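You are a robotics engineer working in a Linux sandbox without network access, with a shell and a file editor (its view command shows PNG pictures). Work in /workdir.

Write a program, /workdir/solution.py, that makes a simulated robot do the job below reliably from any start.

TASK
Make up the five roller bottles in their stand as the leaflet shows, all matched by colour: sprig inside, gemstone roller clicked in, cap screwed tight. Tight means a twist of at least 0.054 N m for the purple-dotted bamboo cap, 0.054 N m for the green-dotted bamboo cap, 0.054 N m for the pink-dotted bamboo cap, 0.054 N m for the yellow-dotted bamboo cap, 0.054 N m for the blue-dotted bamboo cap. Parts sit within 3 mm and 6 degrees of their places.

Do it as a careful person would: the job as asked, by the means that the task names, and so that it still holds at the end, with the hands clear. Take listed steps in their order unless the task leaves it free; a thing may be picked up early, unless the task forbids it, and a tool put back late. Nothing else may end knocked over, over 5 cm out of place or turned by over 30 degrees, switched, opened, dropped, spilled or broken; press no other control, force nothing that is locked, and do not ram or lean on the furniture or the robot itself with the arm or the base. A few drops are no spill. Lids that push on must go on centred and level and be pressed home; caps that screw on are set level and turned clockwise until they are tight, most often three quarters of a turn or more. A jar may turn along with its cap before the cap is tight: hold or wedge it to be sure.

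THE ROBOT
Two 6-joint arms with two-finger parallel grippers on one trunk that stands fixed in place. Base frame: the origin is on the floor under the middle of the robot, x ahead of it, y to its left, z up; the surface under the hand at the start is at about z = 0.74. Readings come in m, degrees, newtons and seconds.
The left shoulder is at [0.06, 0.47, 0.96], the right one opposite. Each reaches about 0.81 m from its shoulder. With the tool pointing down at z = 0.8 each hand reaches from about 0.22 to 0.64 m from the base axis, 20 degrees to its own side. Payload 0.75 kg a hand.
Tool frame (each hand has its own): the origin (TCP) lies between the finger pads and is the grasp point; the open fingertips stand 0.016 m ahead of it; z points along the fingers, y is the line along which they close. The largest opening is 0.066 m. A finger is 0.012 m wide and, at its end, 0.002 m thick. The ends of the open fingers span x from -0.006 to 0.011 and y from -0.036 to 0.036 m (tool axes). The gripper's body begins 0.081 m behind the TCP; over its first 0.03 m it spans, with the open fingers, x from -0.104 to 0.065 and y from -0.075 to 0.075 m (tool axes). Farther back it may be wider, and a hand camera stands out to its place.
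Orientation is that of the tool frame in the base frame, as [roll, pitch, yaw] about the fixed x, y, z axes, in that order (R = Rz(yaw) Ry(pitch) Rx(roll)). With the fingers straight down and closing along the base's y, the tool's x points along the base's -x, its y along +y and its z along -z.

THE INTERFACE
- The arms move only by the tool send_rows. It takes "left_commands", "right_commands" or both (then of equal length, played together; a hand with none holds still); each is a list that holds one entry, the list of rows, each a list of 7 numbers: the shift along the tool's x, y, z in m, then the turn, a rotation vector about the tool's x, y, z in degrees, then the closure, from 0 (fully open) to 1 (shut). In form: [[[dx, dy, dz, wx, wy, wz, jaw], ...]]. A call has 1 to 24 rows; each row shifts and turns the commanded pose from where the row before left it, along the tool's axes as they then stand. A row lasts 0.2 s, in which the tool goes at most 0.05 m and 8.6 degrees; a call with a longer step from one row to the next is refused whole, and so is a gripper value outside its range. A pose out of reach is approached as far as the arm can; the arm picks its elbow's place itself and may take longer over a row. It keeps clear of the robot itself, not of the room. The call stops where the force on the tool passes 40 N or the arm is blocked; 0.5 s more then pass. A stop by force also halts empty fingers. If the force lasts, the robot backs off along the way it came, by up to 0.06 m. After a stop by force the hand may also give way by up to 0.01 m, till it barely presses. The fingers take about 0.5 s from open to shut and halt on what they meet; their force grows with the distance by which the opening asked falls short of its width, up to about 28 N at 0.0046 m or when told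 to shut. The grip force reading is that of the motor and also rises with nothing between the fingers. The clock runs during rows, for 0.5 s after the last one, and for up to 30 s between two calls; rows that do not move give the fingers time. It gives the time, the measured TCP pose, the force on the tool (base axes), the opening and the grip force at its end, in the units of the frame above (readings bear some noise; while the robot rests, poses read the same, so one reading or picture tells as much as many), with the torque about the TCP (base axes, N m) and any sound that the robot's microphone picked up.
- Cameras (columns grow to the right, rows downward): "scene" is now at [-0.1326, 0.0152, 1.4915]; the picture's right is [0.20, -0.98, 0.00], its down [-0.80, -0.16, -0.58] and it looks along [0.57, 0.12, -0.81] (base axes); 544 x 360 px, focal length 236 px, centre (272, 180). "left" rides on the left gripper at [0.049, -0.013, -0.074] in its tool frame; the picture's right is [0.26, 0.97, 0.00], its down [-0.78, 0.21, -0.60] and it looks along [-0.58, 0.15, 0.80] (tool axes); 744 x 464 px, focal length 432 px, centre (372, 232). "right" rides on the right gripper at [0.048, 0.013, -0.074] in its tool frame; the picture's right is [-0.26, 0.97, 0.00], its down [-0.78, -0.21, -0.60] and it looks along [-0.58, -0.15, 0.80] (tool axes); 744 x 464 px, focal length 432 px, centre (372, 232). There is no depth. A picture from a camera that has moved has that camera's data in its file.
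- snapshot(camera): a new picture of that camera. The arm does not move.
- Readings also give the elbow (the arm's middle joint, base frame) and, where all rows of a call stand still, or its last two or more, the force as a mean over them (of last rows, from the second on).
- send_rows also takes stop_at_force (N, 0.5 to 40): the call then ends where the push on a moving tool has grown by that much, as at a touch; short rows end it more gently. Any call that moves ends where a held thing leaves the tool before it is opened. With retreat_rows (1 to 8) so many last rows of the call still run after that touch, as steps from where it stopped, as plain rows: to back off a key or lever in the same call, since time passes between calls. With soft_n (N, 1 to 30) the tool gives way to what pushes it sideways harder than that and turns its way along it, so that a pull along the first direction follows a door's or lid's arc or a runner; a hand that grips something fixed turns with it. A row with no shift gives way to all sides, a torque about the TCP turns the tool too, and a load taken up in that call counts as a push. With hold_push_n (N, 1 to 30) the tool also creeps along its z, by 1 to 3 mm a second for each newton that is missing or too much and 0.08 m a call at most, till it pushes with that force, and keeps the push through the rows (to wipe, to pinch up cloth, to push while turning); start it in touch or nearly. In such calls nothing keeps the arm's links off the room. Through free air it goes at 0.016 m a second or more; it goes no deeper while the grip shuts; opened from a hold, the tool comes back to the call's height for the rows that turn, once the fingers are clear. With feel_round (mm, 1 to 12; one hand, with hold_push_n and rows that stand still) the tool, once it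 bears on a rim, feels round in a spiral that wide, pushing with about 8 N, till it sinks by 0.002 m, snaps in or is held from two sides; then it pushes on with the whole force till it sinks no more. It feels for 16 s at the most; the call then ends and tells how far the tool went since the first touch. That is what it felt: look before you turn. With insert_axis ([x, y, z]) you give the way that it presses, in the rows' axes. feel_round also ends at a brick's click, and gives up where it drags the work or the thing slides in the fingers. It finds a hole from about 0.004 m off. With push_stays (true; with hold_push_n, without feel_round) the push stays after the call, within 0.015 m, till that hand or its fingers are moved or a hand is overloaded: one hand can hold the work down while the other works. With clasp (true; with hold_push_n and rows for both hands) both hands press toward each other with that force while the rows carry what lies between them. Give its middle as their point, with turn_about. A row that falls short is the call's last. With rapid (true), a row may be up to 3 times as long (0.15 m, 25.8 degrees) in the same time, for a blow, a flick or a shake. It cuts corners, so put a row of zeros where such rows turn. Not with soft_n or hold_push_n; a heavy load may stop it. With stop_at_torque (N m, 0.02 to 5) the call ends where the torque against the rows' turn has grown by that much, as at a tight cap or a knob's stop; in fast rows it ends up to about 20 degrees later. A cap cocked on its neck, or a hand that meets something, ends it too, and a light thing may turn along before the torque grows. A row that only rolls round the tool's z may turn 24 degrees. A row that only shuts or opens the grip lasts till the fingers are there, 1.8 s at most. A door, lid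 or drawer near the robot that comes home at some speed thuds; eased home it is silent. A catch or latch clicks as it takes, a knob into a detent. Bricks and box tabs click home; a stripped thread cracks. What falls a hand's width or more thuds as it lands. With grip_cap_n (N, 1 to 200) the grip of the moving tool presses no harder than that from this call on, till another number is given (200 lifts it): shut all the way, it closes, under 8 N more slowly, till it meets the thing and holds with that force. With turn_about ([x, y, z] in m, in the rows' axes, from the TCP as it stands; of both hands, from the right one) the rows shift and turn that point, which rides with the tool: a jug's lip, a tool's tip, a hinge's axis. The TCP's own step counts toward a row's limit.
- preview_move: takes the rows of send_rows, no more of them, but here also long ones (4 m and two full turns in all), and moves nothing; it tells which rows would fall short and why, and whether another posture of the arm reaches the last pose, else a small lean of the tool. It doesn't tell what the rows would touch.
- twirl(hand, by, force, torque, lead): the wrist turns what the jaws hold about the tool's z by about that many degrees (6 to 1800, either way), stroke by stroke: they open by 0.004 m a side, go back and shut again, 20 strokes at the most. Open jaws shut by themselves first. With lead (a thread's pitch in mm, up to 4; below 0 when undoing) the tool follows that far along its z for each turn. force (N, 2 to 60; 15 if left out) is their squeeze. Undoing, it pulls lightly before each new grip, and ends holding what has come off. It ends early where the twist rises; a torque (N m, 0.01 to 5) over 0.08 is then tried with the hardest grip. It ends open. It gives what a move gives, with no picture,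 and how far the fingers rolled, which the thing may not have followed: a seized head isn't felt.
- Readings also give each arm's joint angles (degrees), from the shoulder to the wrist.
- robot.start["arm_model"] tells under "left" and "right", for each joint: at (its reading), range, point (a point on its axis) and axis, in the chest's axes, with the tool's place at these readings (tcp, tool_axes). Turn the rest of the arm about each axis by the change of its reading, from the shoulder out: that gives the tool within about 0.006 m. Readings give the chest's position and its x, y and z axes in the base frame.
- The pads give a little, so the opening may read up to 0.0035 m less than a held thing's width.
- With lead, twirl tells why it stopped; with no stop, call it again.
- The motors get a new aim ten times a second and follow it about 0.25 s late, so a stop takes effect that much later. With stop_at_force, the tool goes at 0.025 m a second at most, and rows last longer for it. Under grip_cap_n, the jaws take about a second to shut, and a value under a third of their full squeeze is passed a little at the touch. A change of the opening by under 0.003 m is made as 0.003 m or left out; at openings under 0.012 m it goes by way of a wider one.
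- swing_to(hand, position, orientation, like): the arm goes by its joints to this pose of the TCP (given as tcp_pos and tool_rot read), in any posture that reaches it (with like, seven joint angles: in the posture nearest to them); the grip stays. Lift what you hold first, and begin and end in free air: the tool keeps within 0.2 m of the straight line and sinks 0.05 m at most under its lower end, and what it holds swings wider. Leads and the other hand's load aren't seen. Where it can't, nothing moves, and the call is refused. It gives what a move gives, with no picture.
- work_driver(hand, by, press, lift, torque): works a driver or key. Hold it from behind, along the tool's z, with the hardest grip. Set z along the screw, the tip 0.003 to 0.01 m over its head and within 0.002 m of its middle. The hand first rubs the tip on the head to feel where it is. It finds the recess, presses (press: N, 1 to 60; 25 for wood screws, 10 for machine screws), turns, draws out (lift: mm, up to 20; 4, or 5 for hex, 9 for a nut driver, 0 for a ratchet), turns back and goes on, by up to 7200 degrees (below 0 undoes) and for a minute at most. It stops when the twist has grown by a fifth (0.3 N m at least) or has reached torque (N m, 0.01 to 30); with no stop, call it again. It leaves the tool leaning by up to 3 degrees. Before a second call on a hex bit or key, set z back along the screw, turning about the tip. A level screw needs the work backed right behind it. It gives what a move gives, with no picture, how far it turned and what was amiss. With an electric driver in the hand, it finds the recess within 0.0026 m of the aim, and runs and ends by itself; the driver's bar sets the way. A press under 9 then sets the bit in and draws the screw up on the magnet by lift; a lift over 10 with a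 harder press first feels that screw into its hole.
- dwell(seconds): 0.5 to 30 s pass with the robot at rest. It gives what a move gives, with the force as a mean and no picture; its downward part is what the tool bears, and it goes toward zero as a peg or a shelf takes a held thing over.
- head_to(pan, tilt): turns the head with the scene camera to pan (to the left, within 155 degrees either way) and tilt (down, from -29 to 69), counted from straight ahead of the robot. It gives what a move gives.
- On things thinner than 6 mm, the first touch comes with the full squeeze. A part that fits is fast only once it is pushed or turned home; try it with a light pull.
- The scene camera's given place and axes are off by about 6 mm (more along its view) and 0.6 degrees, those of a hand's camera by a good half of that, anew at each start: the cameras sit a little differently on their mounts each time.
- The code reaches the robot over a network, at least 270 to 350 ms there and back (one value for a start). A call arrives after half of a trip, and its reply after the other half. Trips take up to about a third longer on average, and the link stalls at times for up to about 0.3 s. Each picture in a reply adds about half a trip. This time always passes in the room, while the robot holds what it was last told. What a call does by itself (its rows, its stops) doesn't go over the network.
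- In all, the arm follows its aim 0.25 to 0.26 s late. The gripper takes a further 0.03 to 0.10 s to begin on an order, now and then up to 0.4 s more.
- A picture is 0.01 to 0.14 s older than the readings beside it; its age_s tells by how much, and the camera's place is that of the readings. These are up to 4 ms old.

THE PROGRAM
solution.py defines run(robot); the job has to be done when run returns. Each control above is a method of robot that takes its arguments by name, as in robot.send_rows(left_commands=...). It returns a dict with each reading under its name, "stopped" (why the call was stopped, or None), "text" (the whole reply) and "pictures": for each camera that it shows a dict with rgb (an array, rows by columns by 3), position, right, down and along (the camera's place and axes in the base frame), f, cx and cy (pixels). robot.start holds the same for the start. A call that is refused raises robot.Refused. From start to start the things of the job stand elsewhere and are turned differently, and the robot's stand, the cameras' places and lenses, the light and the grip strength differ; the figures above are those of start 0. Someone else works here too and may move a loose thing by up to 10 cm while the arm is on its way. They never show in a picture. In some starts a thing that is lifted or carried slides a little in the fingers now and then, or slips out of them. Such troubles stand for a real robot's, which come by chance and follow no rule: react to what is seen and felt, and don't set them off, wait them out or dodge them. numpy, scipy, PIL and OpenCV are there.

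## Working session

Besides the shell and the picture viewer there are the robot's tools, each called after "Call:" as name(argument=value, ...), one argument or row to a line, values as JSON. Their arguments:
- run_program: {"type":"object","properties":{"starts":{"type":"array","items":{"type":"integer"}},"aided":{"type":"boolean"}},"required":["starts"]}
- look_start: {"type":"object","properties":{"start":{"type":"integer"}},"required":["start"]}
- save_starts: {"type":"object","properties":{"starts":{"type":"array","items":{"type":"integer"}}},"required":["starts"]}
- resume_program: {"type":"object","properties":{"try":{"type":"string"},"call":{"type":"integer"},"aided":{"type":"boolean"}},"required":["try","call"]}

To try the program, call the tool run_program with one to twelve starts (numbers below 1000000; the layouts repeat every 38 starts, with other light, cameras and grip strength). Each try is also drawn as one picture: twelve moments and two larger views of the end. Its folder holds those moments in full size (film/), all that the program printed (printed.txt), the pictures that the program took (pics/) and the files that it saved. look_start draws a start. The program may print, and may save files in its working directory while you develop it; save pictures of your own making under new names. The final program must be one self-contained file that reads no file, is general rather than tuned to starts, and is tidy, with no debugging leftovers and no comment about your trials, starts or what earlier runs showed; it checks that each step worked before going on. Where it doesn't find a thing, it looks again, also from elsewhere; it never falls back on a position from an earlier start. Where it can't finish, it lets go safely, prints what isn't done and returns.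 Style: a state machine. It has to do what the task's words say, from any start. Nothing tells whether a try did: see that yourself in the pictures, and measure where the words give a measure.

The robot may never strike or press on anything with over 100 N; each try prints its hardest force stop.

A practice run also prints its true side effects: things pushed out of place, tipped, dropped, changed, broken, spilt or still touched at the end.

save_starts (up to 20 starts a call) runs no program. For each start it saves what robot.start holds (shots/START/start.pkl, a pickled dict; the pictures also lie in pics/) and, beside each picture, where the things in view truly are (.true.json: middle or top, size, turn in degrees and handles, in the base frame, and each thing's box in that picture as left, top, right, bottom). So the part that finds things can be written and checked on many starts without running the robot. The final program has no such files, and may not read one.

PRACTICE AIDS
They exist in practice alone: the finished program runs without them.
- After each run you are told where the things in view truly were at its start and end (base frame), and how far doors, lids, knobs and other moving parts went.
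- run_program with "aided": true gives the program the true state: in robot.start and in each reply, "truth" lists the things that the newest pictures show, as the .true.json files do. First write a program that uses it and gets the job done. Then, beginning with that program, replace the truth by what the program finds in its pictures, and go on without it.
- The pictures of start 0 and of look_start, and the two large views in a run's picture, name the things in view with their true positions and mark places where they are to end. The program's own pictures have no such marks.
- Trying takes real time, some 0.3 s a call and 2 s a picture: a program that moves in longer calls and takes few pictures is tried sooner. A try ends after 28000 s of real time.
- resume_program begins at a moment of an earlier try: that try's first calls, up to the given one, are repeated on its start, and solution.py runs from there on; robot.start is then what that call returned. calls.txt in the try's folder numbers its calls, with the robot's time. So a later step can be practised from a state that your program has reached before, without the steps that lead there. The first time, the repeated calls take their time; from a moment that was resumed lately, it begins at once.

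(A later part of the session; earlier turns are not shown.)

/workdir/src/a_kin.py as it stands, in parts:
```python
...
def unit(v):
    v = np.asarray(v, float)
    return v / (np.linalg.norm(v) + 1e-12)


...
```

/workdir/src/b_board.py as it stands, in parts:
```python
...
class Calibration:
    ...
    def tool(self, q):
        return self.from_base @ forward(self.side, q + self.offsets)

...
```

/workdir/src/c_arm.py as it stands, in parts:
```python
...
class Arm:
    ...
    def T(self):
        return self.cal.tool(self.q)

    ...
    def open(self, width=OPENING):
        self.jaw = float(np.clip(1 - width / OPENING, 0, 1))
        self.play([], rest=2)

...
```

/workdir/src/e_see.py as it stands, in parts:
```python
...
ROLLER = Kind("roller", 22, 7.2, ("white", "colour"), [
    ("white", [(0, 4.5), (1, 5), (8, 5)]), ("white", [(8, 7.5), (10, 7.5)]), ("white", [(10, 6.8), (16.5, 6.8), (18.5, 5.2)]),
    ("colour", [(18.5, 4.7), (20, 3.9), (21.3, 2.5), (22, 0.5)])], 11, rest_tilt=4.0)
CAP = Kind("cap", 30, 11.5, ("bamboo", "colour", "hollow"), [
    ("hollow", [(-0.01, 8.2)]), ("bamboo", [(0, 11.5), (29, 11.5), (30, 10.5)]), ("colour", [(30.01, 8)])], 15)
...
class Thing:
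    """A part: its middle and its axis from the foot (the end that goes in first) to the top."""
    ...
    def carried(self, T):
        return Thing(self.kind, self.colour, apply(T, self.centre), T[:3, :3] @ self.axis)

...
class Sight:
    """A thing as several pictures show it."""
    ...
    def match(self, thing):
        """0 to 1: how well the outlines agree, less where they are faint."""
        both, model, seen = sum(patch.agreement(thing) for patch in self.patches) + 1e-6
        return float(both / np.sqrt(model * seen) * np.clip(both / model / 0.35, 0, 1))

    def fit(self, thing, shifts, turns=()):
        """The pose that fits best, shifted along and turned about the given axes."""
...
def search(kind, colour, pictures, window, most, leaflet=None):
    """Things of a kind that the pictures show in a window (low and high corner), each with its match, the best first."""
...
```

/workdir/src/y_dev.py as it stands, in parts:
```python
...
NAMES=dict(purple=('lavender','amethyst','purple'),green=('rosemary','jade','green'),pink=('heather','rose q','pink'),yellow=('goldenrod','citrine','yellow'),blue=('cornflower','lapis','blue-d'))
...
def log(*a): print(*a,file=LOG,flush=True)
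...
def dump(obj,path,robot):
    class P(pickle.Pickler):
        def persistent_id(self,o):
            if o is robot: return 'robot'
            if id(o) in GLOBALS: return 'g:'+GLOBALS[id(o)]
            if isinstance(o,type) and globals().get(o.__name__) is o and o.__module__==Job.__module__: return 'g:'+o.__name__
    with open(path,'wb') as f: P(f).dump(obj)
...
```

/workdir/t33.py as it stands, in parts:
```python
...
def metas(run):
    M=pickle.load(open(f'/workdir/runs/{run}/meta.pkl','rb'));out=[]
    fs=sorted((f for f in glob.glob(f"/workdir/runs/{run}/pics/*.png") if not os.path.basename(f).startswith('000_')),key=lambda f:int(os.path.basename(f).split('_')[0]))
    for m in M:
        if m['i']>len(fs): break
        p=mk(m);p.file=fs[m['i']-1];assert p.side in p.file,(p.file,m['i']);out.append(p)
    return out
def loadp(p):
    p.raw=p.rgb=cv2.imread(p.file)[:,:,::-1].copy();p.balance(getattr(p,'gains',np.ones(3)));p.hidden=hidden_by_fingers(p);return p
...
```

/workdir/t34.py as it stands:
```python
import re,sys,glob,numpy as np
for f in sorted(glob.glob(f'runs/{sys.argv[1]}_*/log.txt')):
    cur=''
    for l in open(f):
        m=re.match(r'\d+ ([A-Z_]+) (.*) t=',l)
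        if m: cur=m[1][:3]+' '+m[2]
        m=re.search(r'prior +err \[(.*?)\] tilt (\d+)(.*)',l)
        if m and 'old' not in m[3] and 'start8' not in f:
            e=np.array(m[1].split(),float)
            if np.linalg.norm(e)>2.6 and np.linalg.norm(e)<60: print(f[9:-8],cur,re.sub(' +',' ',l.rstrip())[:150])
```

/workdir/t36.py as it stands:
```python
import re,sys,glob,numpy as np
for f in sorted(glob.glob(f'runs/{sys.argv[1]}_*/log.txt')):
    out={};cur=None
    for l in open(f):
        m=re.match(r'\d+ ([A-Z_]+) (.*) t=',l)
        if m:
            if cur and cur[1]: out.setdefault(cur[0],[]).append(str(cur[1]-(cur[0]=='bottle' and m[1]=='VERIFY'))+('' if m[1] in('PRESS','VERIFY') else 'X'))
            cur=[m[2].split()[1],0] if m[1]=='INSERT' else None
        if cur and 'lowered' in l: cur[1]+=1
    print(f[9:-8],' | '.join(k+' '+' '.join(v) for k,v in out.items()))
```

```bash
cd /workdir && awk '$1+0>=600 && $1+0<=690 || ($1+0>=780 && $1+0<=822) || ($1+0>=885 && $1+0<=930)  || (/plan/ && p){print} {if($1+0>0)p=($1+0>=600 && $1+0<=930)}' runs/031_start2/log.txt | grep -v "MOVED\|lowered\|press" | cut -c1-170 | tail -52; python t34.py 031 | tail -12
```

```text
624   seen purple sprig [-76.3 243.7 31.0] [ 0.  0. 10.] m 0.74  err [-1.3 -0.3 -0.0] tilt 0
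624   seen purple sprig [-74.9 244.4 31.0] [ 0.  0. 10.] m 0.65  err [0.1 0.4 -0.0] tilt 0
632   grip w 5.8 f 5.7 miss [0.4 -1.2 0.6]
633   lifted m 0.66 foot moved [-2.6 -2.4 1.1] turn -3.0 prior  err [-0.5 0.7 0.1] tilt 0 w 5.8
635   lifted m 0.73 foot moved [2.0 -0.0 2.1] turn 4.6 prior  err [-1.2 0.5 -0.5] tilt 1 w 5.8
635 INSERT purple sprig t=1132
638   held m 0.72 foot moved [-0.0 1.7 2.5] turn 4.6  err [0.9 -0.9 2.1] tilt 1 prior  err [-0.5 -0.5 -0.3] tilt 1
653   lifted m 0.52 foot moved [0.9 0.0 -1.0] turn -1.9 prior  err [-0.3 -0.9 0.3] tilt 1 w 5.8
656 VERIFY purple sprig t=1164
659   stand [40.3 1.4] -0.1 3 ('[40.0 1.0 14.0]', 0.0)
659   seen purple bottle [46.4 94.2 50.0] [ 0.  0. 10.] m 0.57  err [1.4 0.2 -0.0] tilt 0
659 LOCATE a roller t=1169
663   seen pink roller [156.6 -141.0 -1.8] [ 8.6  5.  -0.7] m 0.84  err [0.6 -0.0 0.2] tilt 94
663 LOCATE yellow roller t=1177
666   seen yellow roller [2.9 -305.5 7.2] [-9.6  2.8 -0.7] m 0.80  err [-0.1 0.5 0.2] tilt 94
666 PLAN yellow roller t=1180
  plan ('1.4', 'r48/1+0 q3=130 q5=-41', 'open 23.6', 'r48/1-8 q3=70 q5=62', '[45.2 -44.6 97.0]', True)
666 PICK yellow roller t=1180
672   seen yellow roller [3.9 -305.9 7.2] [-9.6  2.8 -0.7] m 0.72  err [0.9 0.1 0.2] tilt 94
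672   seen yellow roller [3.1 -305.6 7.2] [-9.5  2.9 -0.7] m 0.75  err [0.1 0.4 0.2] tilt 94
677   grip w 13.1 f 23.2 miss [0.9 0.0 0.3]
678   lifted m 0.49 foot moved [0.2 -0.8 -1.0] turn 9.8 prior  err [-1.0 0.3 -0.2] tilt 94 w 13.1
680   lifted m 0.49 foot moved [-0.1 0.0 1.2] turn -4.1 prior  err [-0.6 0.2 -0.2] tilt 93 w 13.1
680 INSERT yellow roller t=1199
686   held m 0.66 foot moved [-3.4 -0.4 -0.7] turn -5.0  err [-2.2 -0.8 4.2] tilt 1 prior  err [0.3 -0.3 4.9] tilt 1
788 LOCATE yellow roller t=1352
794   seen yellow roller [8.9 -305.9 7.2] [-9.6  2.9 -0.7] m 0.79  err [-0.1 0.1 0.2] tilt 94
797   seen yellow roller [8.8 -305.8 7.2] [-9.6  2.8 -0.7] m 0.79  err [-0.2 0.2 0.2] tilt 94
797 PLAN yellow roller t=1360
  plan ('1.4', 'r48/1+0 q3=130 q5=-41', 'open 23.6', 'r48/1-8 q3=70 q5=62', '[45.2 -44.6 97.0]', True)
797 PICK yellow roller t=1360
804   seen yellow roller [10.0 -306.7 7.2] [-9.7  2.5 -0.7] m 0.69  err [1.0 -0.7 0.2] tilt 94
804   seen yellow roller [8.9 -306.0 7.2] [-9.5  2.9 -0.7] m 0.75  err [-0.1 0.0 0.2] tilt 94
812   grip w 13.1 f 22.9 miss [0.3 0.0 -0.6]
813   lifted m 0.47 foot moved [0.3 -1.0 -1.0] turn 11.7 prior  err [-0.3 0.7 -1.1] tilt 94 w 13.1
815   lifted m 0.43 foot moved [-0.1 -0.3 0.5] turn -1.8 prior  err [-1.0 0.9 -1.5] tilt 94 w 13.1
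815 INSERT yellow roller t=1377
820   held m 0.64 foot moved [-2.8 0.7 -0.6] turn -4.2  err [-1.2 0.3 2.3] tilt 1 prior  err [0.8 -0.2 2.9] tilt 1
  plan ('4.9', 'r120/0+0 q3=75 q5=29', 'open 23.6', 'r120/0+0 q3=107 q5=56', '[-20.0 -280.0 7.2]', False)
899 LOCATE pink roller t=1485
903   seen pink roller [-19.4 -275.3 7.2] [ 3.9 -9.2 -0.7] m 0.89  err [0.6 -0.3 0.2] tilt 94
906   seen pink roller [-19.5 -275.4 7.2] [ 3.9 -9.2 -0.7] m 0.82  err [0.5 -0.4 0.2] tilt 94
906 PLAN pink roller t=1492
  plan ('0.3', 'r38/1+0 q3=112 q5=65', 'open 23.6', 'r38/1+66 q3=81 q5=26', '[45.0 1.8 97.0]', True)
906 PICK pink roller t=1492
913   seen pink roller [-19.7 -273.7 7.2] [ 3.9 -9.2 -0.7] m 0.69  err [0.3 1.3 0.2] tilt 94
913   seen pink roller [-19.4 -275.1 7.2] [ 3.8 -9.2 -0.7] m 0.73  err [0.6 -0.1 0.2] tilt 94
920   grip w 13.0 f 23.1 miss [1.0 0.5 -0.6]
921   lifted m 0.45 foot moved [0.5 0.3 3.2] turn -4.4 prior  err [1.0 -2.0 0.1] tilt 94 w 13.0
923   lifted m 0.20 foot moved [-0.5 -0.4 0.7] turn -4.3 prior  err [0.5 -1.4 -0.7] tilt 94 w 13.0
923 INSERT pink roller t=1516
928   held m 0.58 foot moved [1.1 0.7 -0.0] turn 7.8  err [0.7 -0.3 4.5] tilt 1 prior  err [0.2 0.4 4.6] tilt 1
start5 PIC a roller 627 lifted m 0.45 foot moved [-2.9 2.1 1.9] turn -3.9 prior err [-3.8 -5.3 0.1] tilt 93 lapis w 13.2
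start5 SET a roller 631 held m 0.35 foot moved [-2.7 -2.9 -1.0] turn 4.7 err [-5.6 2.7 3.5] tilt 124 lapis prior err [-2.8 5.6 3.5] tilt 124 lapis
start6 PIC purple bottle 272 lifted m 0.59 foot moved [0.7 -0.8 -0.7] turn -1.1 prior err [-1.9 -1.6 0.8] tilt 2 w 21.8
start6 INS purple bottle 275 held m 0.60 foot moved [-0.0 0.6 -1.1] turn -0.4 err [2.1 -0.6 -0.4] tilt 9 prior err [2.3 -1.4 0.7] tilt 9
start6 INS purple bottle 294 lifted m 0.55 foot moved [0.2 -0.3 -1.1] turn -1.3 prior err [2.4 -1.3 1.0] tilt 3 w 21.8
start6 INS pink sprig 322 held m 0.71 foot moved [-2.3 2.1 1.1] turn 5.1 err [1.7 -1.5 1.5] tilt 1 prior err [2.3 -1.5 0.5] tilt 1
start6 PIC yellow sprig 401 lifted m 0.30 foot moved [2.5 2.4 0.0] turn 4.2 prior err [-2.4 -0.9 0.9] tilt 0 w 4.3
start6 INS yellow sprig 424 lifted m 0.23 foot moved [-0.1 1.3 -0.4] turn 1.1 prior err [2.5 -1.9 1.0] tilt 1 w 4.3
start6 SET pink roller 727 held m 0.55 foot moved [-1.6 1.0 2.8] turn -6.1 err [-4.3 -3.8 2.0] tilt 91 prior err [-2.8 -5.0 0.4] tilt 91
start9 PIC pink sprig 474 lifted m 0.74 foot moved [-7.5 -4.4 1.9] turn -9.9 prior err [2.6 1.3 -0.4] tilt 3 w 4.9
start9 PIC purple cap 1776 lifted m 0.62 foot moved [-0.0 0.2 2.1] turn -5.1 prior err [1.3 -1.3 2.2] tilt 88 w 21.7
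start9 INS purple cap 1780 held m 0.93 foot moved [-2.5 -0.9 0.3] turn 4.0 err [-0.0 -0.3 -2.2] tilt 4 prior err [1.5 0.1 -2.4] tilt 4
```

```bash
cd /workdir && cat > t52.py <<'E'
from t33 import *
K=dict(roller=ROLLER,cap=CAP);R=[]
for run in sorted(os.path.basename(d) for d in glob.glob('runs/031_start*')):
    last=None
    for p in metas(run):
        if p.thing and p.state=='INSERT' and p.held and p.thing[0] in K and last!='INSERT':
            kind=K[p.thing[0]];col=p.thing[1]
            t=[t for k,t in p.truth.items() if k.startswith(NAMES[col]) and ('ball' if kind is ROLLER else 'cap') in k]
            if t:
                loadp(p);th=Thing(kind,col,*p.held).carried(p.tool);y=p.tool[:3,1];tr=np.array(t[0]['centre'])-p.origin
                lat=unit(np.cross(y,th.axis));lat=lat*np.sign(lat@(p.T[:3,3]-th.centre));B=np.array([lat,y,th.axis])
                ray=unit(th.centre-p.T[:3,3]);across=unit(np.cross(y,ray));o=[B@(th.centre-tr)]
                for sh in ([y,across],[y,th.axis],[y,across,np.cross(across,y)]):
                    f=th
                    for fine in(False,True): f=Sight([p],f,fine).fit(f,sh)
                    o.append(B@(f.centre-tr))
                R.append((kind.name,run[9:],np.array(o)*1000,t[0]['tilt'],B@ray))
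        last=p.state
pickle.dump(R,open('v/inhand.pkl','wb'))
for k in K:
    E=np.array([r[2] for r in R if r[0]==k]);print(k,len(E),'ray',np.mean([r[4] for r in R if r[0]==k],0))
    for i,n in enumerate(('prior','across','axis','3dof')): print('  ',n,'mean',E[:,i].mean(0),'sd',E[:,i].std(0),'max',abs(E[:,i]).max(0))
for r in R:
    if abs(r[2][0]).max()>2: print(r[0],r[1],r[3],r[2].round(1).tolist())
E
python t52.py
```

```text
roller 46 ray [-0.23 -0.04 -0.96]
   prior mean [-0.09 -0.37  0.88] sd [0.7  0.4  1.12] max [1.48 1.25 4.91]
   across mean [ 0.14 -0.17  0.81] sd [0.5  0.49 1.01] max [1.51 1.03 4.46]
   axis mean [-0.09 -0.25 -0.1 ] sd [0.7  0.54 1.88] max [1.48 1.34 4.52]
   3dof mean [-0.4  -0.31 -1.2 ] sd [0.49 0.53 0.94] max [1.7  1.31 2.85]
cap 43 ray [-0.18 -0.   -0.97]
   prior mean [ 0.04 -0.16  0.06] sd [0.89 0.45 0.82] max [1.78 1.02 2.39]
   across mean [-0.05 -0.05  0.06] sd [0.52 0.35 0.78] max [1.24 0.7  2.25]
   axis mean [ 0.04 -0.11  0.12] sd [0.89 0.36 1.95] max [1.78 0.88 4.34]
   3dof mean [-0.51 -0.04 -1.54] sd [0.9  0.48 1.79] max [ 5.    1.42 11.56]
roller 2 1 [[-0.3, 0.2, 4.9], [1.5, 0.6, 4.2], [-0.3, -0.4, -0.8], [-1.1, -0.6, -2.8]]
roller 2 1 [[-0.8, 0.1, 2.9], [0.8, -0.3, 2.3], [-0.8, -0.7, -1.9], [-0.2, -0.5, -0.4]]
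roller 2 1 [[-0.5, 0.0, 4.6], [0.4, 1.0, 4.5], [-0.5, -0.1, 0.2], [-0.1, 0.3, 1.7]]
roller 2 1 [[-0.6, -0.6, 2.5], [0.2, -0.7, 2.4], [-0.6, -1.2, -1.1], [-0.4, -1.0, -0.7]]
cap 9 4 [[1.5, -0.5, -2.4], [0.7, -0.4, -2.3], [1.5, -0.4, 0.2], [0.9, -0.4, -1.5]]
```

```bash
cd /workdir && python - <<'E'
import re,glob
for kind in('roller','cap'):
  print(kind)
  for f in sorted(glob.glob('runs/031_*/log.txt')):
    out=[];on=False
    for l in open(f):
        m=re.match(r'\d+ ([A-Z_]+) (.*) t=',l)
        if m:
            if on: out.append('>'+m[1][:3]+' |')
            on=m[1]=='INSERT' and kind in m[2]
        m=re.search(r'lowered .* z ([\d.]+) .*/(-?\d+)$',l.strip())
        if on and m: out.append('%.0f(%s)'%(float(m[1]),m[2]))
    if out: print(' ',f[9:-8],' '.join(out)[:420].replace('>PRE ',''))
E
awk '/PRESS .* roller/{f=1;s=""} /VERIFY/{if(f)print s;f=0} f&&/press/{s=s" "$3":"$6} f&&/heard/{s=s" "$NF}' runs/031_start[0235]/log.txt | tr -d ']' | cut -c1-150
```

```text
roller
  start0 87(7) | 94(8) 88(11) | 88(9) | 88(9) | 94(10) 94(11) 94(10) 94(8) 93(9) 95(6) 95(12) 95(8) 93(6) >REC | 87(12) |
  start10 94(8) 94(9) 88(8) | 87(9) | 87(9) | 88(11) | 87(9) |
  start2 98(7) 97(10) 92(6) 97(9) 97(8) 97(8) 97(8) 96(8) 97(8) >REC | 95(11) 95(7) 89(7) | 91(6) 91(11) | 94(9) 87(8) | 89(10) | 87(11) |
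  start3 87(11) | 88(12) | 88(6) | 87(10) | 86(10) |
  start4 88(10) | 88(10) | >REC | >REC | 88(10) | 88(10) | 88(10) |
  start5 87(8) | 87(10) | 88(9) | 95(6) 95(9) 88(9) | 95(6) 95(9) 95(11) 95(8) 88(11) |
  start6 >REC | >REC | >REC | 88(6) | 88(8) | 87(8) | 95(7) 88(10) | 95(6) 95(9) 95(9) 95(6) 88(9) |
  start7 87(10) | 88(10) | 87(6) | 89(9) | 88(9) |
  start9 88(9) | 87(11) | 93(9) 86(9) | 88(8) | 87(9) |
cap
  start0 87(10) | 87(6) | 87(9) | 87(9) | 86(2) |
  start10 86(4) | 86(10) | 87(1) | >REC | 88(10) | 86(12) |
  start2 87(2) | 87(3) | 87(1) | 87(11) | 88(10) |
  start3 88(11) | >REC | 88(7) | 87(9) | 88(8) | 86(3) |
  start4 87(9) | 87(11) | 87(5) | 113(10) 113(6) 113(8) 113(8) 113(8) 113(7) 113(6) 113(6) 113(7) >REC | 113(13) 112(8) 113(6) 112(8) 112(12) 112(9) 113(10) 113(6) 113(6) >REC | 113(8) 112(8) 112(9) 112(9) 113(8) 112(10) 112(8) 112(6) 113(6) >REC | 112(11) 112(6) 112(6) 112(6) 112(6) 112(7) 112(10) 112(6) 112(12) >REC | 114(7) 114(7) 114(6) 114(6) 114(9) 114(8) 114(8) 114(7) 114(8) >REC | 112(12) 113(6) 113(11)
  start5 91(7) 90(8) | 86(11) | 86(2) | 87(9) | 90(7) |
  start7 87(6) | 92(8) 92(8) 93(8) 91(6) | 88(7) | 88(12) | 87(13) |
  start9 94(9) 91(8) | 92(6) 91(7) | 86(4) | 87(6) | 85(3) |
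 4:87.5 8:87.6 11:87.5 14:87.2 17:86.8 20:86.6 24:84.0 28:83.9
 4:87.8 8:87.8 11:87.7 snap 14:86.6
 4:87.6 8:87.4 11:87.2 14:87.1 snap 17:86.4
 4:88.3 8:88.0 11:87.9 14:87.7 snap 17:86.8
 4:87.4 8:87.2 snap 11:86.2
 4:89.2 8:88.5 snap 11:87.0
 4:91.1 8:90.9 11:90.6 snap 14:89.5
 4:87.4 8:87.1 11:87.1 snap 14:86.1
 4:88.9 8:88.3 11:88.3 snap 14:87.6
 4:87.4 8:87.4 snap 11:86.3
 4:87.6 8:87.1 11:86.7 snap 14:85.9
 4:87.5 8:87.4 11:87.5 snap 14:86.3
 4:87.5 8:87.3 11:87.2 snap 14:85.9
 4:87.3 8:87.0 11:86.9 snap 14:86.1
 4:86.6 8:86.5 11:86.4 snap 14:85.3
 4:87.6 8:87.3 11:86.8 snap 14:85.9
 4:87.3 8:87.2 11:86.9 snap 14:85.5
 4:88.2 8:87.6 11:87.4 snap 14:86.3
 4:88.3 8:87.5 11:87.4 snap 14:86.4
 4:88.2 8:87.8 11:87.5 snap 14:86.2
```

```bash
cd /workdir && grep -n -m1 -A22 "INSERT yellow roller" runs/031_start0/log.txt | cut -c1-200; grep -h "TEXT" runs/031_start*/log.txt | sed 's/^[0-9]* *TEXT//' | cut -c1-70 | sed 's/[0-9.]\+/N/g' | sort | uniq -c | sort -rn | head -12; ls runs/031_start0 | grep -v ck_
```

```text
313:714 INSERT yellow roller t=1215
314-719   held m 0.69 foot moved [0.1 0.3 0.1] turn -0.4  err [-0.1 1.1 0.8] tilt 1 prior  err [-0.3 0.8 0.7] tilt 1
315-  entry tilt 0 q3 89 seat err [-0.4 0.8]
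316-730   lowered [0.0 0.0] z 87.5 0.4/12.8/1 0.3/6.6/1 0.3/3.6/0 0.6/0.5/-0 0.3/0.7/0 0.3/-0.2/1 0.7/-1.5/1 1.0/-3.1/1 1.6/-4.1/1 1.7/-6.0/3 3.2/-6.5/9
317-730 PRESS yellow roller t=1235
318-731   press 4 [46.2 -43.8 87.6] [ 0.2 -0.6  6.8]
319-732   press 8 [46.0 -44.1 87.4] [0.7 0.6 8.9]
320-733   press 11 [45.9 -44.6 87.2] [ 1.7  1.7 11.5]
321-734   press 14 [45.5 -44.9 87.1] [ 1.7  1.  13.9]
322-735  TEXT heard: snap
323-735   press 17 [44.8 -45.9 86.4] [ 1.5  1.5 16.1]
324-739 VERIFY yellow roller t=1255
325-743   stand [39.9 0.3] 0.1 4 ('[40.0 0.0 14.0]', 0.0)
326-743   seen yellow bottle [46.4 -46.1 50.0] [ 0.  0. 10.] m 0.44  err [1.4 -0.1 -0.0] tilt 0
327-743   seen yellow roller [46.4 -45.9 96.6] [ 0.  0. 10.] m 0.58  err [1.4 0.1 -0.4] tilt 0
328-743 LOCATE purple roller t=1259
329-748   seen purple roller [168.7 -274.2 -1.8] [-7.7 -6.3 -0.7] m 0.84  err [-0.3 -0.2 0.2] tilt 94
330-748 PLAN purple roller t=1264
331-  plan ('1.3', 'r48/1+0 q3=100 q5=-19', 'open 23.6', 'r48/1+28 q3=64 q5=33', '[44.8 92.3 97.0]', True)
332-748 PICK purple roller t=1264
333-755   seen purple roller [169.5 -273.8 -1.8] [-7.9 -6.2 -0.7] m 0.77  err [0.5 0.2 0.2] tilt 94
334-755   seen purple roller [168.7 -274.2 -1.8] [-7.8 -6.3 -0.7] m 0.80  err [-0.3 -0.2 0.2] tilt 94
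335-759   grip w 13.2 f 27.3 miss [1.3 0.2 1.1]
    234  stops so far: N
    212  stops so far: N, the hardest at N N
     44  heard: snap
      1  heard: thud
      1  heard: pop
calls.txt
film
film.png
log.txt
meta.pkl
pics
printed.txt
recal.pkl
solution.py
```

```bash
cd /workdir && grep -n -B24 -A12 "press 28" runs/031_start0/log.txt | grep -v MOVED | cut -c1-200; grep -B8 -A6 "pop\|thud" runs/031_start*/log.txt | grep -v MOVED | cut -c6-170 | head -30
```

```text
224-506   held m 0.67 foot moved [1.0 -0.9 -0.2] turn -0.0  err [0.6 0.2 -0.6] tilt 94 prior  err [-0.4 1.1 -0.4] tilt 94
225-519 LOCATE pink roller t=903
226-522   seen pink roller [-52.2 -2.2 7.2] [-9.3  3.5 -0.7] m 0.84  err [-0.2 -0.2 0.2] tilt 94
227-525   seen pink roller [-52.1 -2.0 7.2] [-9.3  3.6 -0.7] m 0.82  err [-0.1 -0.0 0.2] tilt 94
228-525 PLAN pink roller t=911
229-  plan ('0.2', 'r38/1+0 q3=64 q5=76', 'open 23.6', 'r38/1+35 q3=84 q5=25', '[45.3 0.1 97.0]', True)
230-525 PICK pink roller t=911
231-530   seen pink roller [-49.8 -3.0 7.2] [-9.5  3.  -0.7] m 0.53  err [2.2 -1.0 0.2] tilt 94
232-530   seen pink roller [-52.0 -2.3 7.2] [-9.4  3.4 -0.7] m 0.61  err [0.0 -0.3 0.2] tilt 94
233-536   grip w 13.2 f 28.4 miss [0.2 0.1 -0.4]
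234-537   lifted m 0.57 foot moved [-3.0 0.8 10.7] turn -32.6 prior  err [-0.4 -0.1 -0.6] tilt 94 w 13.2
235-539   lifted m 0.37 foot moved [-0.3 -0.8 0.9] turn -2.3 prior  err [-0.5 0.6 -0.6] tilt 94 w 13.2
236-539 INSERT pink roller t=932
237-544   held m 0.68 foot moved [3.1 3.3 0.8] turn 20.2  err [0.7 1.6 0.4] tilt 1 prior  err [0.8 0.6 0.3] tilt 1
238-  entry tilt 0 q3 82 seat err [0.3 1.1]
239-553   lowered [0.0 0.0] z 87.4 0.8/9.6/-1 0.5/6.7/1 0.2/2.1/1 0.1/1.7/1 0.4/1.3/1 0.3/0.7/1 0.2/-0.9/2 0.3/-0.9/4 0.1/-6.6/7
240-553 PRESS pink roller t=958
241-554   press 4 [45.3 -0.0 87.5] [0.9 0.9 4.6]
242-555   press 8 [44.9 -0.6 87.6] [-0.8 -0.8  6.7]
243-556   press 11 [44.8 -0.8 87.5] [-0.4 -0.7 10.3]
244-557   press 14 [45.2 -0.5 87.2] [ 1.7  1.4 14.6]
245-558   press 17 [44.9 -0.9 86.8] [-0.2 -0.2 17.6]
246-559   press 20 [45.0 -1.1 86.6] [-0.1 -0.3 19.2]
247-560   press 24 [44.2 -1.9 84.0] [ 2.9  4.2 22.7]
248:561   press 28 [43.5 -2.6 83.9] [ 2.8  3.6 28.1]
250-565 VERIFY pink roller t=995
251-569   stand [39.7 -0.3] 0.0 4 ('[40.0 0.0 14.0]', 0.0)
252-569   seen pink bottle [46.1 0.2 50.0] [ 0.  0. 10.] m 0.63  err [1.1 0.2 -0.0] tilt 0
253-569   seen pink roller [46.1 0.1 97.8] [ 0.  0. 10.] m 0.60  err [1.1 0.1 -0.2] tilt 0
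254-569 LOCATE green roller t=1002
255-572   seen green roller [-90.1 -48.0 7.2] [ 5.1  8.6 -0.7] m 0.79  err [-0.1 -0.0 0.2] tilt 94
256-572 PLAN green roller t=1006
257-  plan ('3.6', 'r90/0+0 q3=75 q5=63', 'open 23.6', 'r90/0+0 q3=61 q5=65', '[-50.0 0.0 7.2]', False)
258-572 PICK green roller t=1006
259-575   seen green roller [-90.4 -47.7 7.2] [ 5.   8.6 -0.7] m 0.81  err [-0.4 0.3 0.2] tilt 94
260-575   seen green roller [-90.2 -47.9 7.2] [ 5.1  8.6 -0.7] m 0.79  err [-0.2 0.1 0.2] tilt 94
031_start4/log.txt-2307   lowered [2.3 -0.7] z 111.8 0.3/12.5/-0 1.0/5.8/0 0.6/4.5/2 1.3/3.8/5 1.4/3.8/10
031_start4/log.txt-2308  TROUBLE it doesn't go in | w 21.6 [50.2 102.7 145.4] [22.4 43.1 63.9 31.7 89.1 65.5]
031_start4/log.txt-2308 RECOVER purple cap t=3693
031_start4/log.txt-2308 SET_DOWN purple cap t=3693
031_start4/log.txt-2313   held m 0.91 foot moved [-0.1 -0.0 0.4] turn -1.4  err [0.4 0.5 -1.2] tilt 91 prior  err [0.5 0.5 -1.3] tilt 91
031_start4/log.txt-2314  STOP stopped in row 15 (left hand): the arm was blocked; the commanded pose is now the measured
031_start4/log.txt-2314  TROUBLE stopped in row 15 (left hand): the arm was blocked; the commanded pose is now the measured one | w 21.6 [-63.5 -54.6 129.4] [ 56.5  
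031_start4/log.txt-2314 RECOVER purple cap t=3706
031_start4/log.txt:2315  TEXT heard: thud
031_start4/log.txt-2315  TEXT stops so far: 1
031_start4/log.txt-2316  TEXT stops so far: 1
031_start4/log.txt-2317  TEXT stops so far: 1
031_start4/log.txt-2317 SURVEY purple cap t=3708
031_start4/log.txt-2318  TEXT stops so far: 1
031_start4/log.txt-2319  TEXT stops so far: 1

031_start5/log.txt-1090   lifted m 0.12 foot moved [-0.7 0.1 0.1] turn -1.1 prior  err [0.5 -0.1 -1.5] tilt 2 w 21.8
031_start5/log.txt-1090 INSERT yellow cap t=1635
031_start5/log.txt-1094   held m 0.36 foot moved [-2.2 -2.8 0.2] turn -9.1  err [-0.8 -0.4 -1.1] tilt 0 prior  err [0.1 0.4 -1.1] tilt 0
031_start5/log.txt-  entry tilt 0 q3 72 seat err [-0.1 -0.1]
031_start5/log.txt-1108   lowered [0.0 0.0] z 91.3 1.8/13.4/-2 2.8/7.7/1 0.7/3.3/1 0.3/2.0/-0 0.9/1.5/2 1.0/-0.7/0 0.7/-1.5/1 0.9/-3.5/0 0.8/-5.3/1 1.0/-7.5/1 1.3/-9
031_start5/log.txt-1129   lowered [1.0 0.7] z 89.8 1.0/12.5/0 0.9/6.5/0 0.5/3.7/0 1.2/2.2/0 0.7/2.1/-0 1.6/2.1/-0 1.6/0.6/-2 1.2/1.4/1 0.7/0.9/-1 0.6/0.4/2 1.4/-0.5/
031_start5/log.txt-1129 PRESS yellow cap t=1692
031_start5/log.txt-1130   press 3 [44.5 -41.1 89.9] [-0.4 -0.6  3.1]
031_start5/log.txt:1131  TEXT heard: pop
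031_start5/log.txt-1131   press 6 [42.6 -42.7 86.5] [-0.5 -1.   2.4]
031_start5/log.txt-1135 VERIFY yellow cap t=1704
031_start5/log.txt-1142   stand [38.4 2.7] -0.2 4 ('[38.0 2.0 14.0]', 0.0)
031_start5/log.txt-1142   seen yellow bottle [44.6 -42.9 50.0] [ 0.  0. 10.] m 0.42  err [0.6 0.1 -0.0] tilt 0
031_start5/log.txt-1142   seen yellow cap [44.6 -43.0 100.3] [ 0.  0. 10.] m 0.23  err [0.6 0.0 -1.7] tilt 0 (old)
```

```bash
cd /workdir && sed -e "s/K=dict(roller=ROLLER,cap=CAP)/K=dict(bottle=BOTTLE,sprig=SPRIG)/; s/('ball' if kind is ROLLER else 'cap')/kind.name/; s/if abs(r\[2\]\[0\]).max()>2:/if abs(r[2][0]).max()>2.8:/" t52.py > t53.py && python t53.py; python t36.py 031; grep -h "seen .* roller" runs/031_start*/log.txt | awk '$6+0>90 || $7+0>90' | grep -o " 9[0-9]\.[0-9]\]" | sort | uniq -c | tr '\n' ' '; echo;  grep -h "seen .* cap" runs/031_start*/log.txt | grep -E " (9[0-9]|10[0-9])\.[0-9]\] \[" | awk '{print $7,$13, $(NF-2)}' | sort -n | tr '\n' ';' | cut -c1-1500
```

```text
bottle 45 ray [-0.77  0.1  -0.61]
   prior mean [-0.39  0.05  0.21] sd [0.93 0.53 0.65] max [2.51 1.26 2.1 ]
   across mean [-0.61  0.39  0.49] sd [0.66 0.95 0.59] max [2.15 2.86 1.76]
   axis mean [-0.39  0.51  0.62] sd [0.93 0.99 0.72] max [2.51 2.89 1.94]
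   3dof mean [-2.63  0.61 -0.78] sd [2.46 0.97 1.22] max [15.13  3.24  4.52]
sprig 48 ray [-0.72  0.09 -0.67]
   prior mean [-0.53  0.05  0.34] sd [1.1  0.6  0.61] max [2.6  1.43 1.67]
   across mean [-1.7   0.53  1.64] sd [0.84 0.38 0.97] max [3.36 1.43 3.72]
   axis mean [-0.53  0.41  2.98] sd [1.1  0.33 1.98] max [2.6  1.35 8.74]
   3dof mean [-3.64  0.74 -0.29] sd [1.67 0.53 1.35] max [7.35 2.19 4.51]
start0 bottle 1 1 1 1 1 | sprig 1 1 1 1 1 | roller 1 2 1 1 9X 1 | cap 1 1 1 1 1
start10 bottle 1 1 1 1 1 | sprig 1 1 1 1 1 | roller 3 1 1 1 1 | cap 1 1 1 1 1
start2 bottle 1 1 1 1 1 | sprig 1 1 1 1 1 | roller 9X 3 2 2 1 1 | cap 1 1 1 1 1
start3 bottle 1 1 1 1 1 | sprig 1 1 1 1 1 | roller 1 1 1 1 1 | cap 1 1 1 1 1
start4 bottle 1 1 1 1 1 | sprig 1 1X 1 1 1 1 | roller 1 1 1 1 1 | cap 1 1 1 9X 9X 9X 9X 9X 9X 9X 9X 1
start5 bottle 1 1 1 1 1 | sprig 1 1 1X 1 1 1 | roller 1 1 1 3 5 | cap 2 1 1 1 1
start6 bottle 1 1 1 1 1 | sprig 1 1 1 1 1 | roller 1 1 1 2 5
start7 bottle 1 1 1 1 1 | sprig 1 1 1 1 1 | roller 1 1 1 1 1 | cap 1 4 1 1 1
start8 
start9 bottle 1 1 1 1 1 | sprig 1 1 1X 1 1 1 | roller 1 1 2 1 1 | cap 2 2 1 1 1
      1  96.4]       3  96.5]       1  96.6]      16  96.7]      15  96.8]       4  96.9]       1  97.0]       2  97.2]       1  97.8] 
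95.8] 0.36 tilt;95.8] 0.41 tilt;96.0] 0.27 -2.0];96.1] 0.36 tilt;96.2] 0.33 tilt;96.2] 0.60 -1.8];96.4] 0.52 -0.6];96.4] 0.55 -0.6];96.4] 0.59 -0.6];96.4] 0.59 -0.6];96.5] 0.44 -1.5];96.5] 0.56 -0.5];96.5] 0.60 -1.5];96.6] 0.59 -1.4];96.6] 0.61 -1.4];96.6] 0.62 -0.4];96.6] 0.67 -0.4];96.7] 0.55 -1.3];96.7] 0.64 -1.3];96.8] 0.61 -1.2];96.8] 0.69 -0.2];96.9] 0.50 -0.1];96.9] 0.53 -0.1];96.9] 0.54 -0.1];96.9] 0.61 -0.1];96.9] 0.68 -0.1];96.9] 0.69 tilt;97.0] 0.65 -1.0];97.0] 0.68 -1.0];97.0] 0.68 0.0];97.0] 0.68 tilt;97.1] 0.62 -0.9];97.2] 0.69 -0.8];97.3] 0.70 -0.7];97.3] 0.76 tilt;97.4] 0.75 -0.6];100.1] 0.31 tilt;100.2] 0.38 -1.8];100.3] 0.23 tilt;100.4] 0.46 -1.6];100.5] 0.44 tilt;100.5] 0.69 -1.5];100.9] 0.46 -1.1];100.9] 0.58 -1.1];101.2] 0.41 tilt;101.2] 0.52 -0.8];101.2] 0.58 -0.8];101.2] 0.61 -0.8];101.2] 0.70 -0.8];101.3] 0.35 tilt;101.3] 0.58 -0.7];101.3] 0.63 -0.7];101.3] 0.63 -0.7];101.3] 0.66 -0.7];101.5] 0.59 -0.5];101.5] 0.62 -0.5];101.5] 0.64 -0.5];101.5] 0.71 -0.5];101.5] 0.72 -0.5];101.5] 0.72 tilt;101.6] 0.58 -0.4];101.6] 0.65 -0.4];101.6] 0.65 -0.4];101.6] 0.66 -0.4];101.6] 0.66 -0.4];101.7] 0.54 -0.3];101.7] 0.61 -0.3];101.7] 0.64 -0.3];101.7] 0.66 -0.3];101.7] 0.68 tilt;101.7] 0.70 -0.3];101.7] 0.74 -0.3];101.8] 0.69 -0.2];101.8] 0.70 -0.2];101.8] 0.70 -0.2];101.9] 0.39 tilt;101.9] 0.40 tilt;102.0] 0.38 tilt;102.0] 0.39 tilt;102.0] 0.39 tilt;102.1] 0.38 tilt;102.4] 0.40 tilt;102.5] 0.39 tilt;
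```

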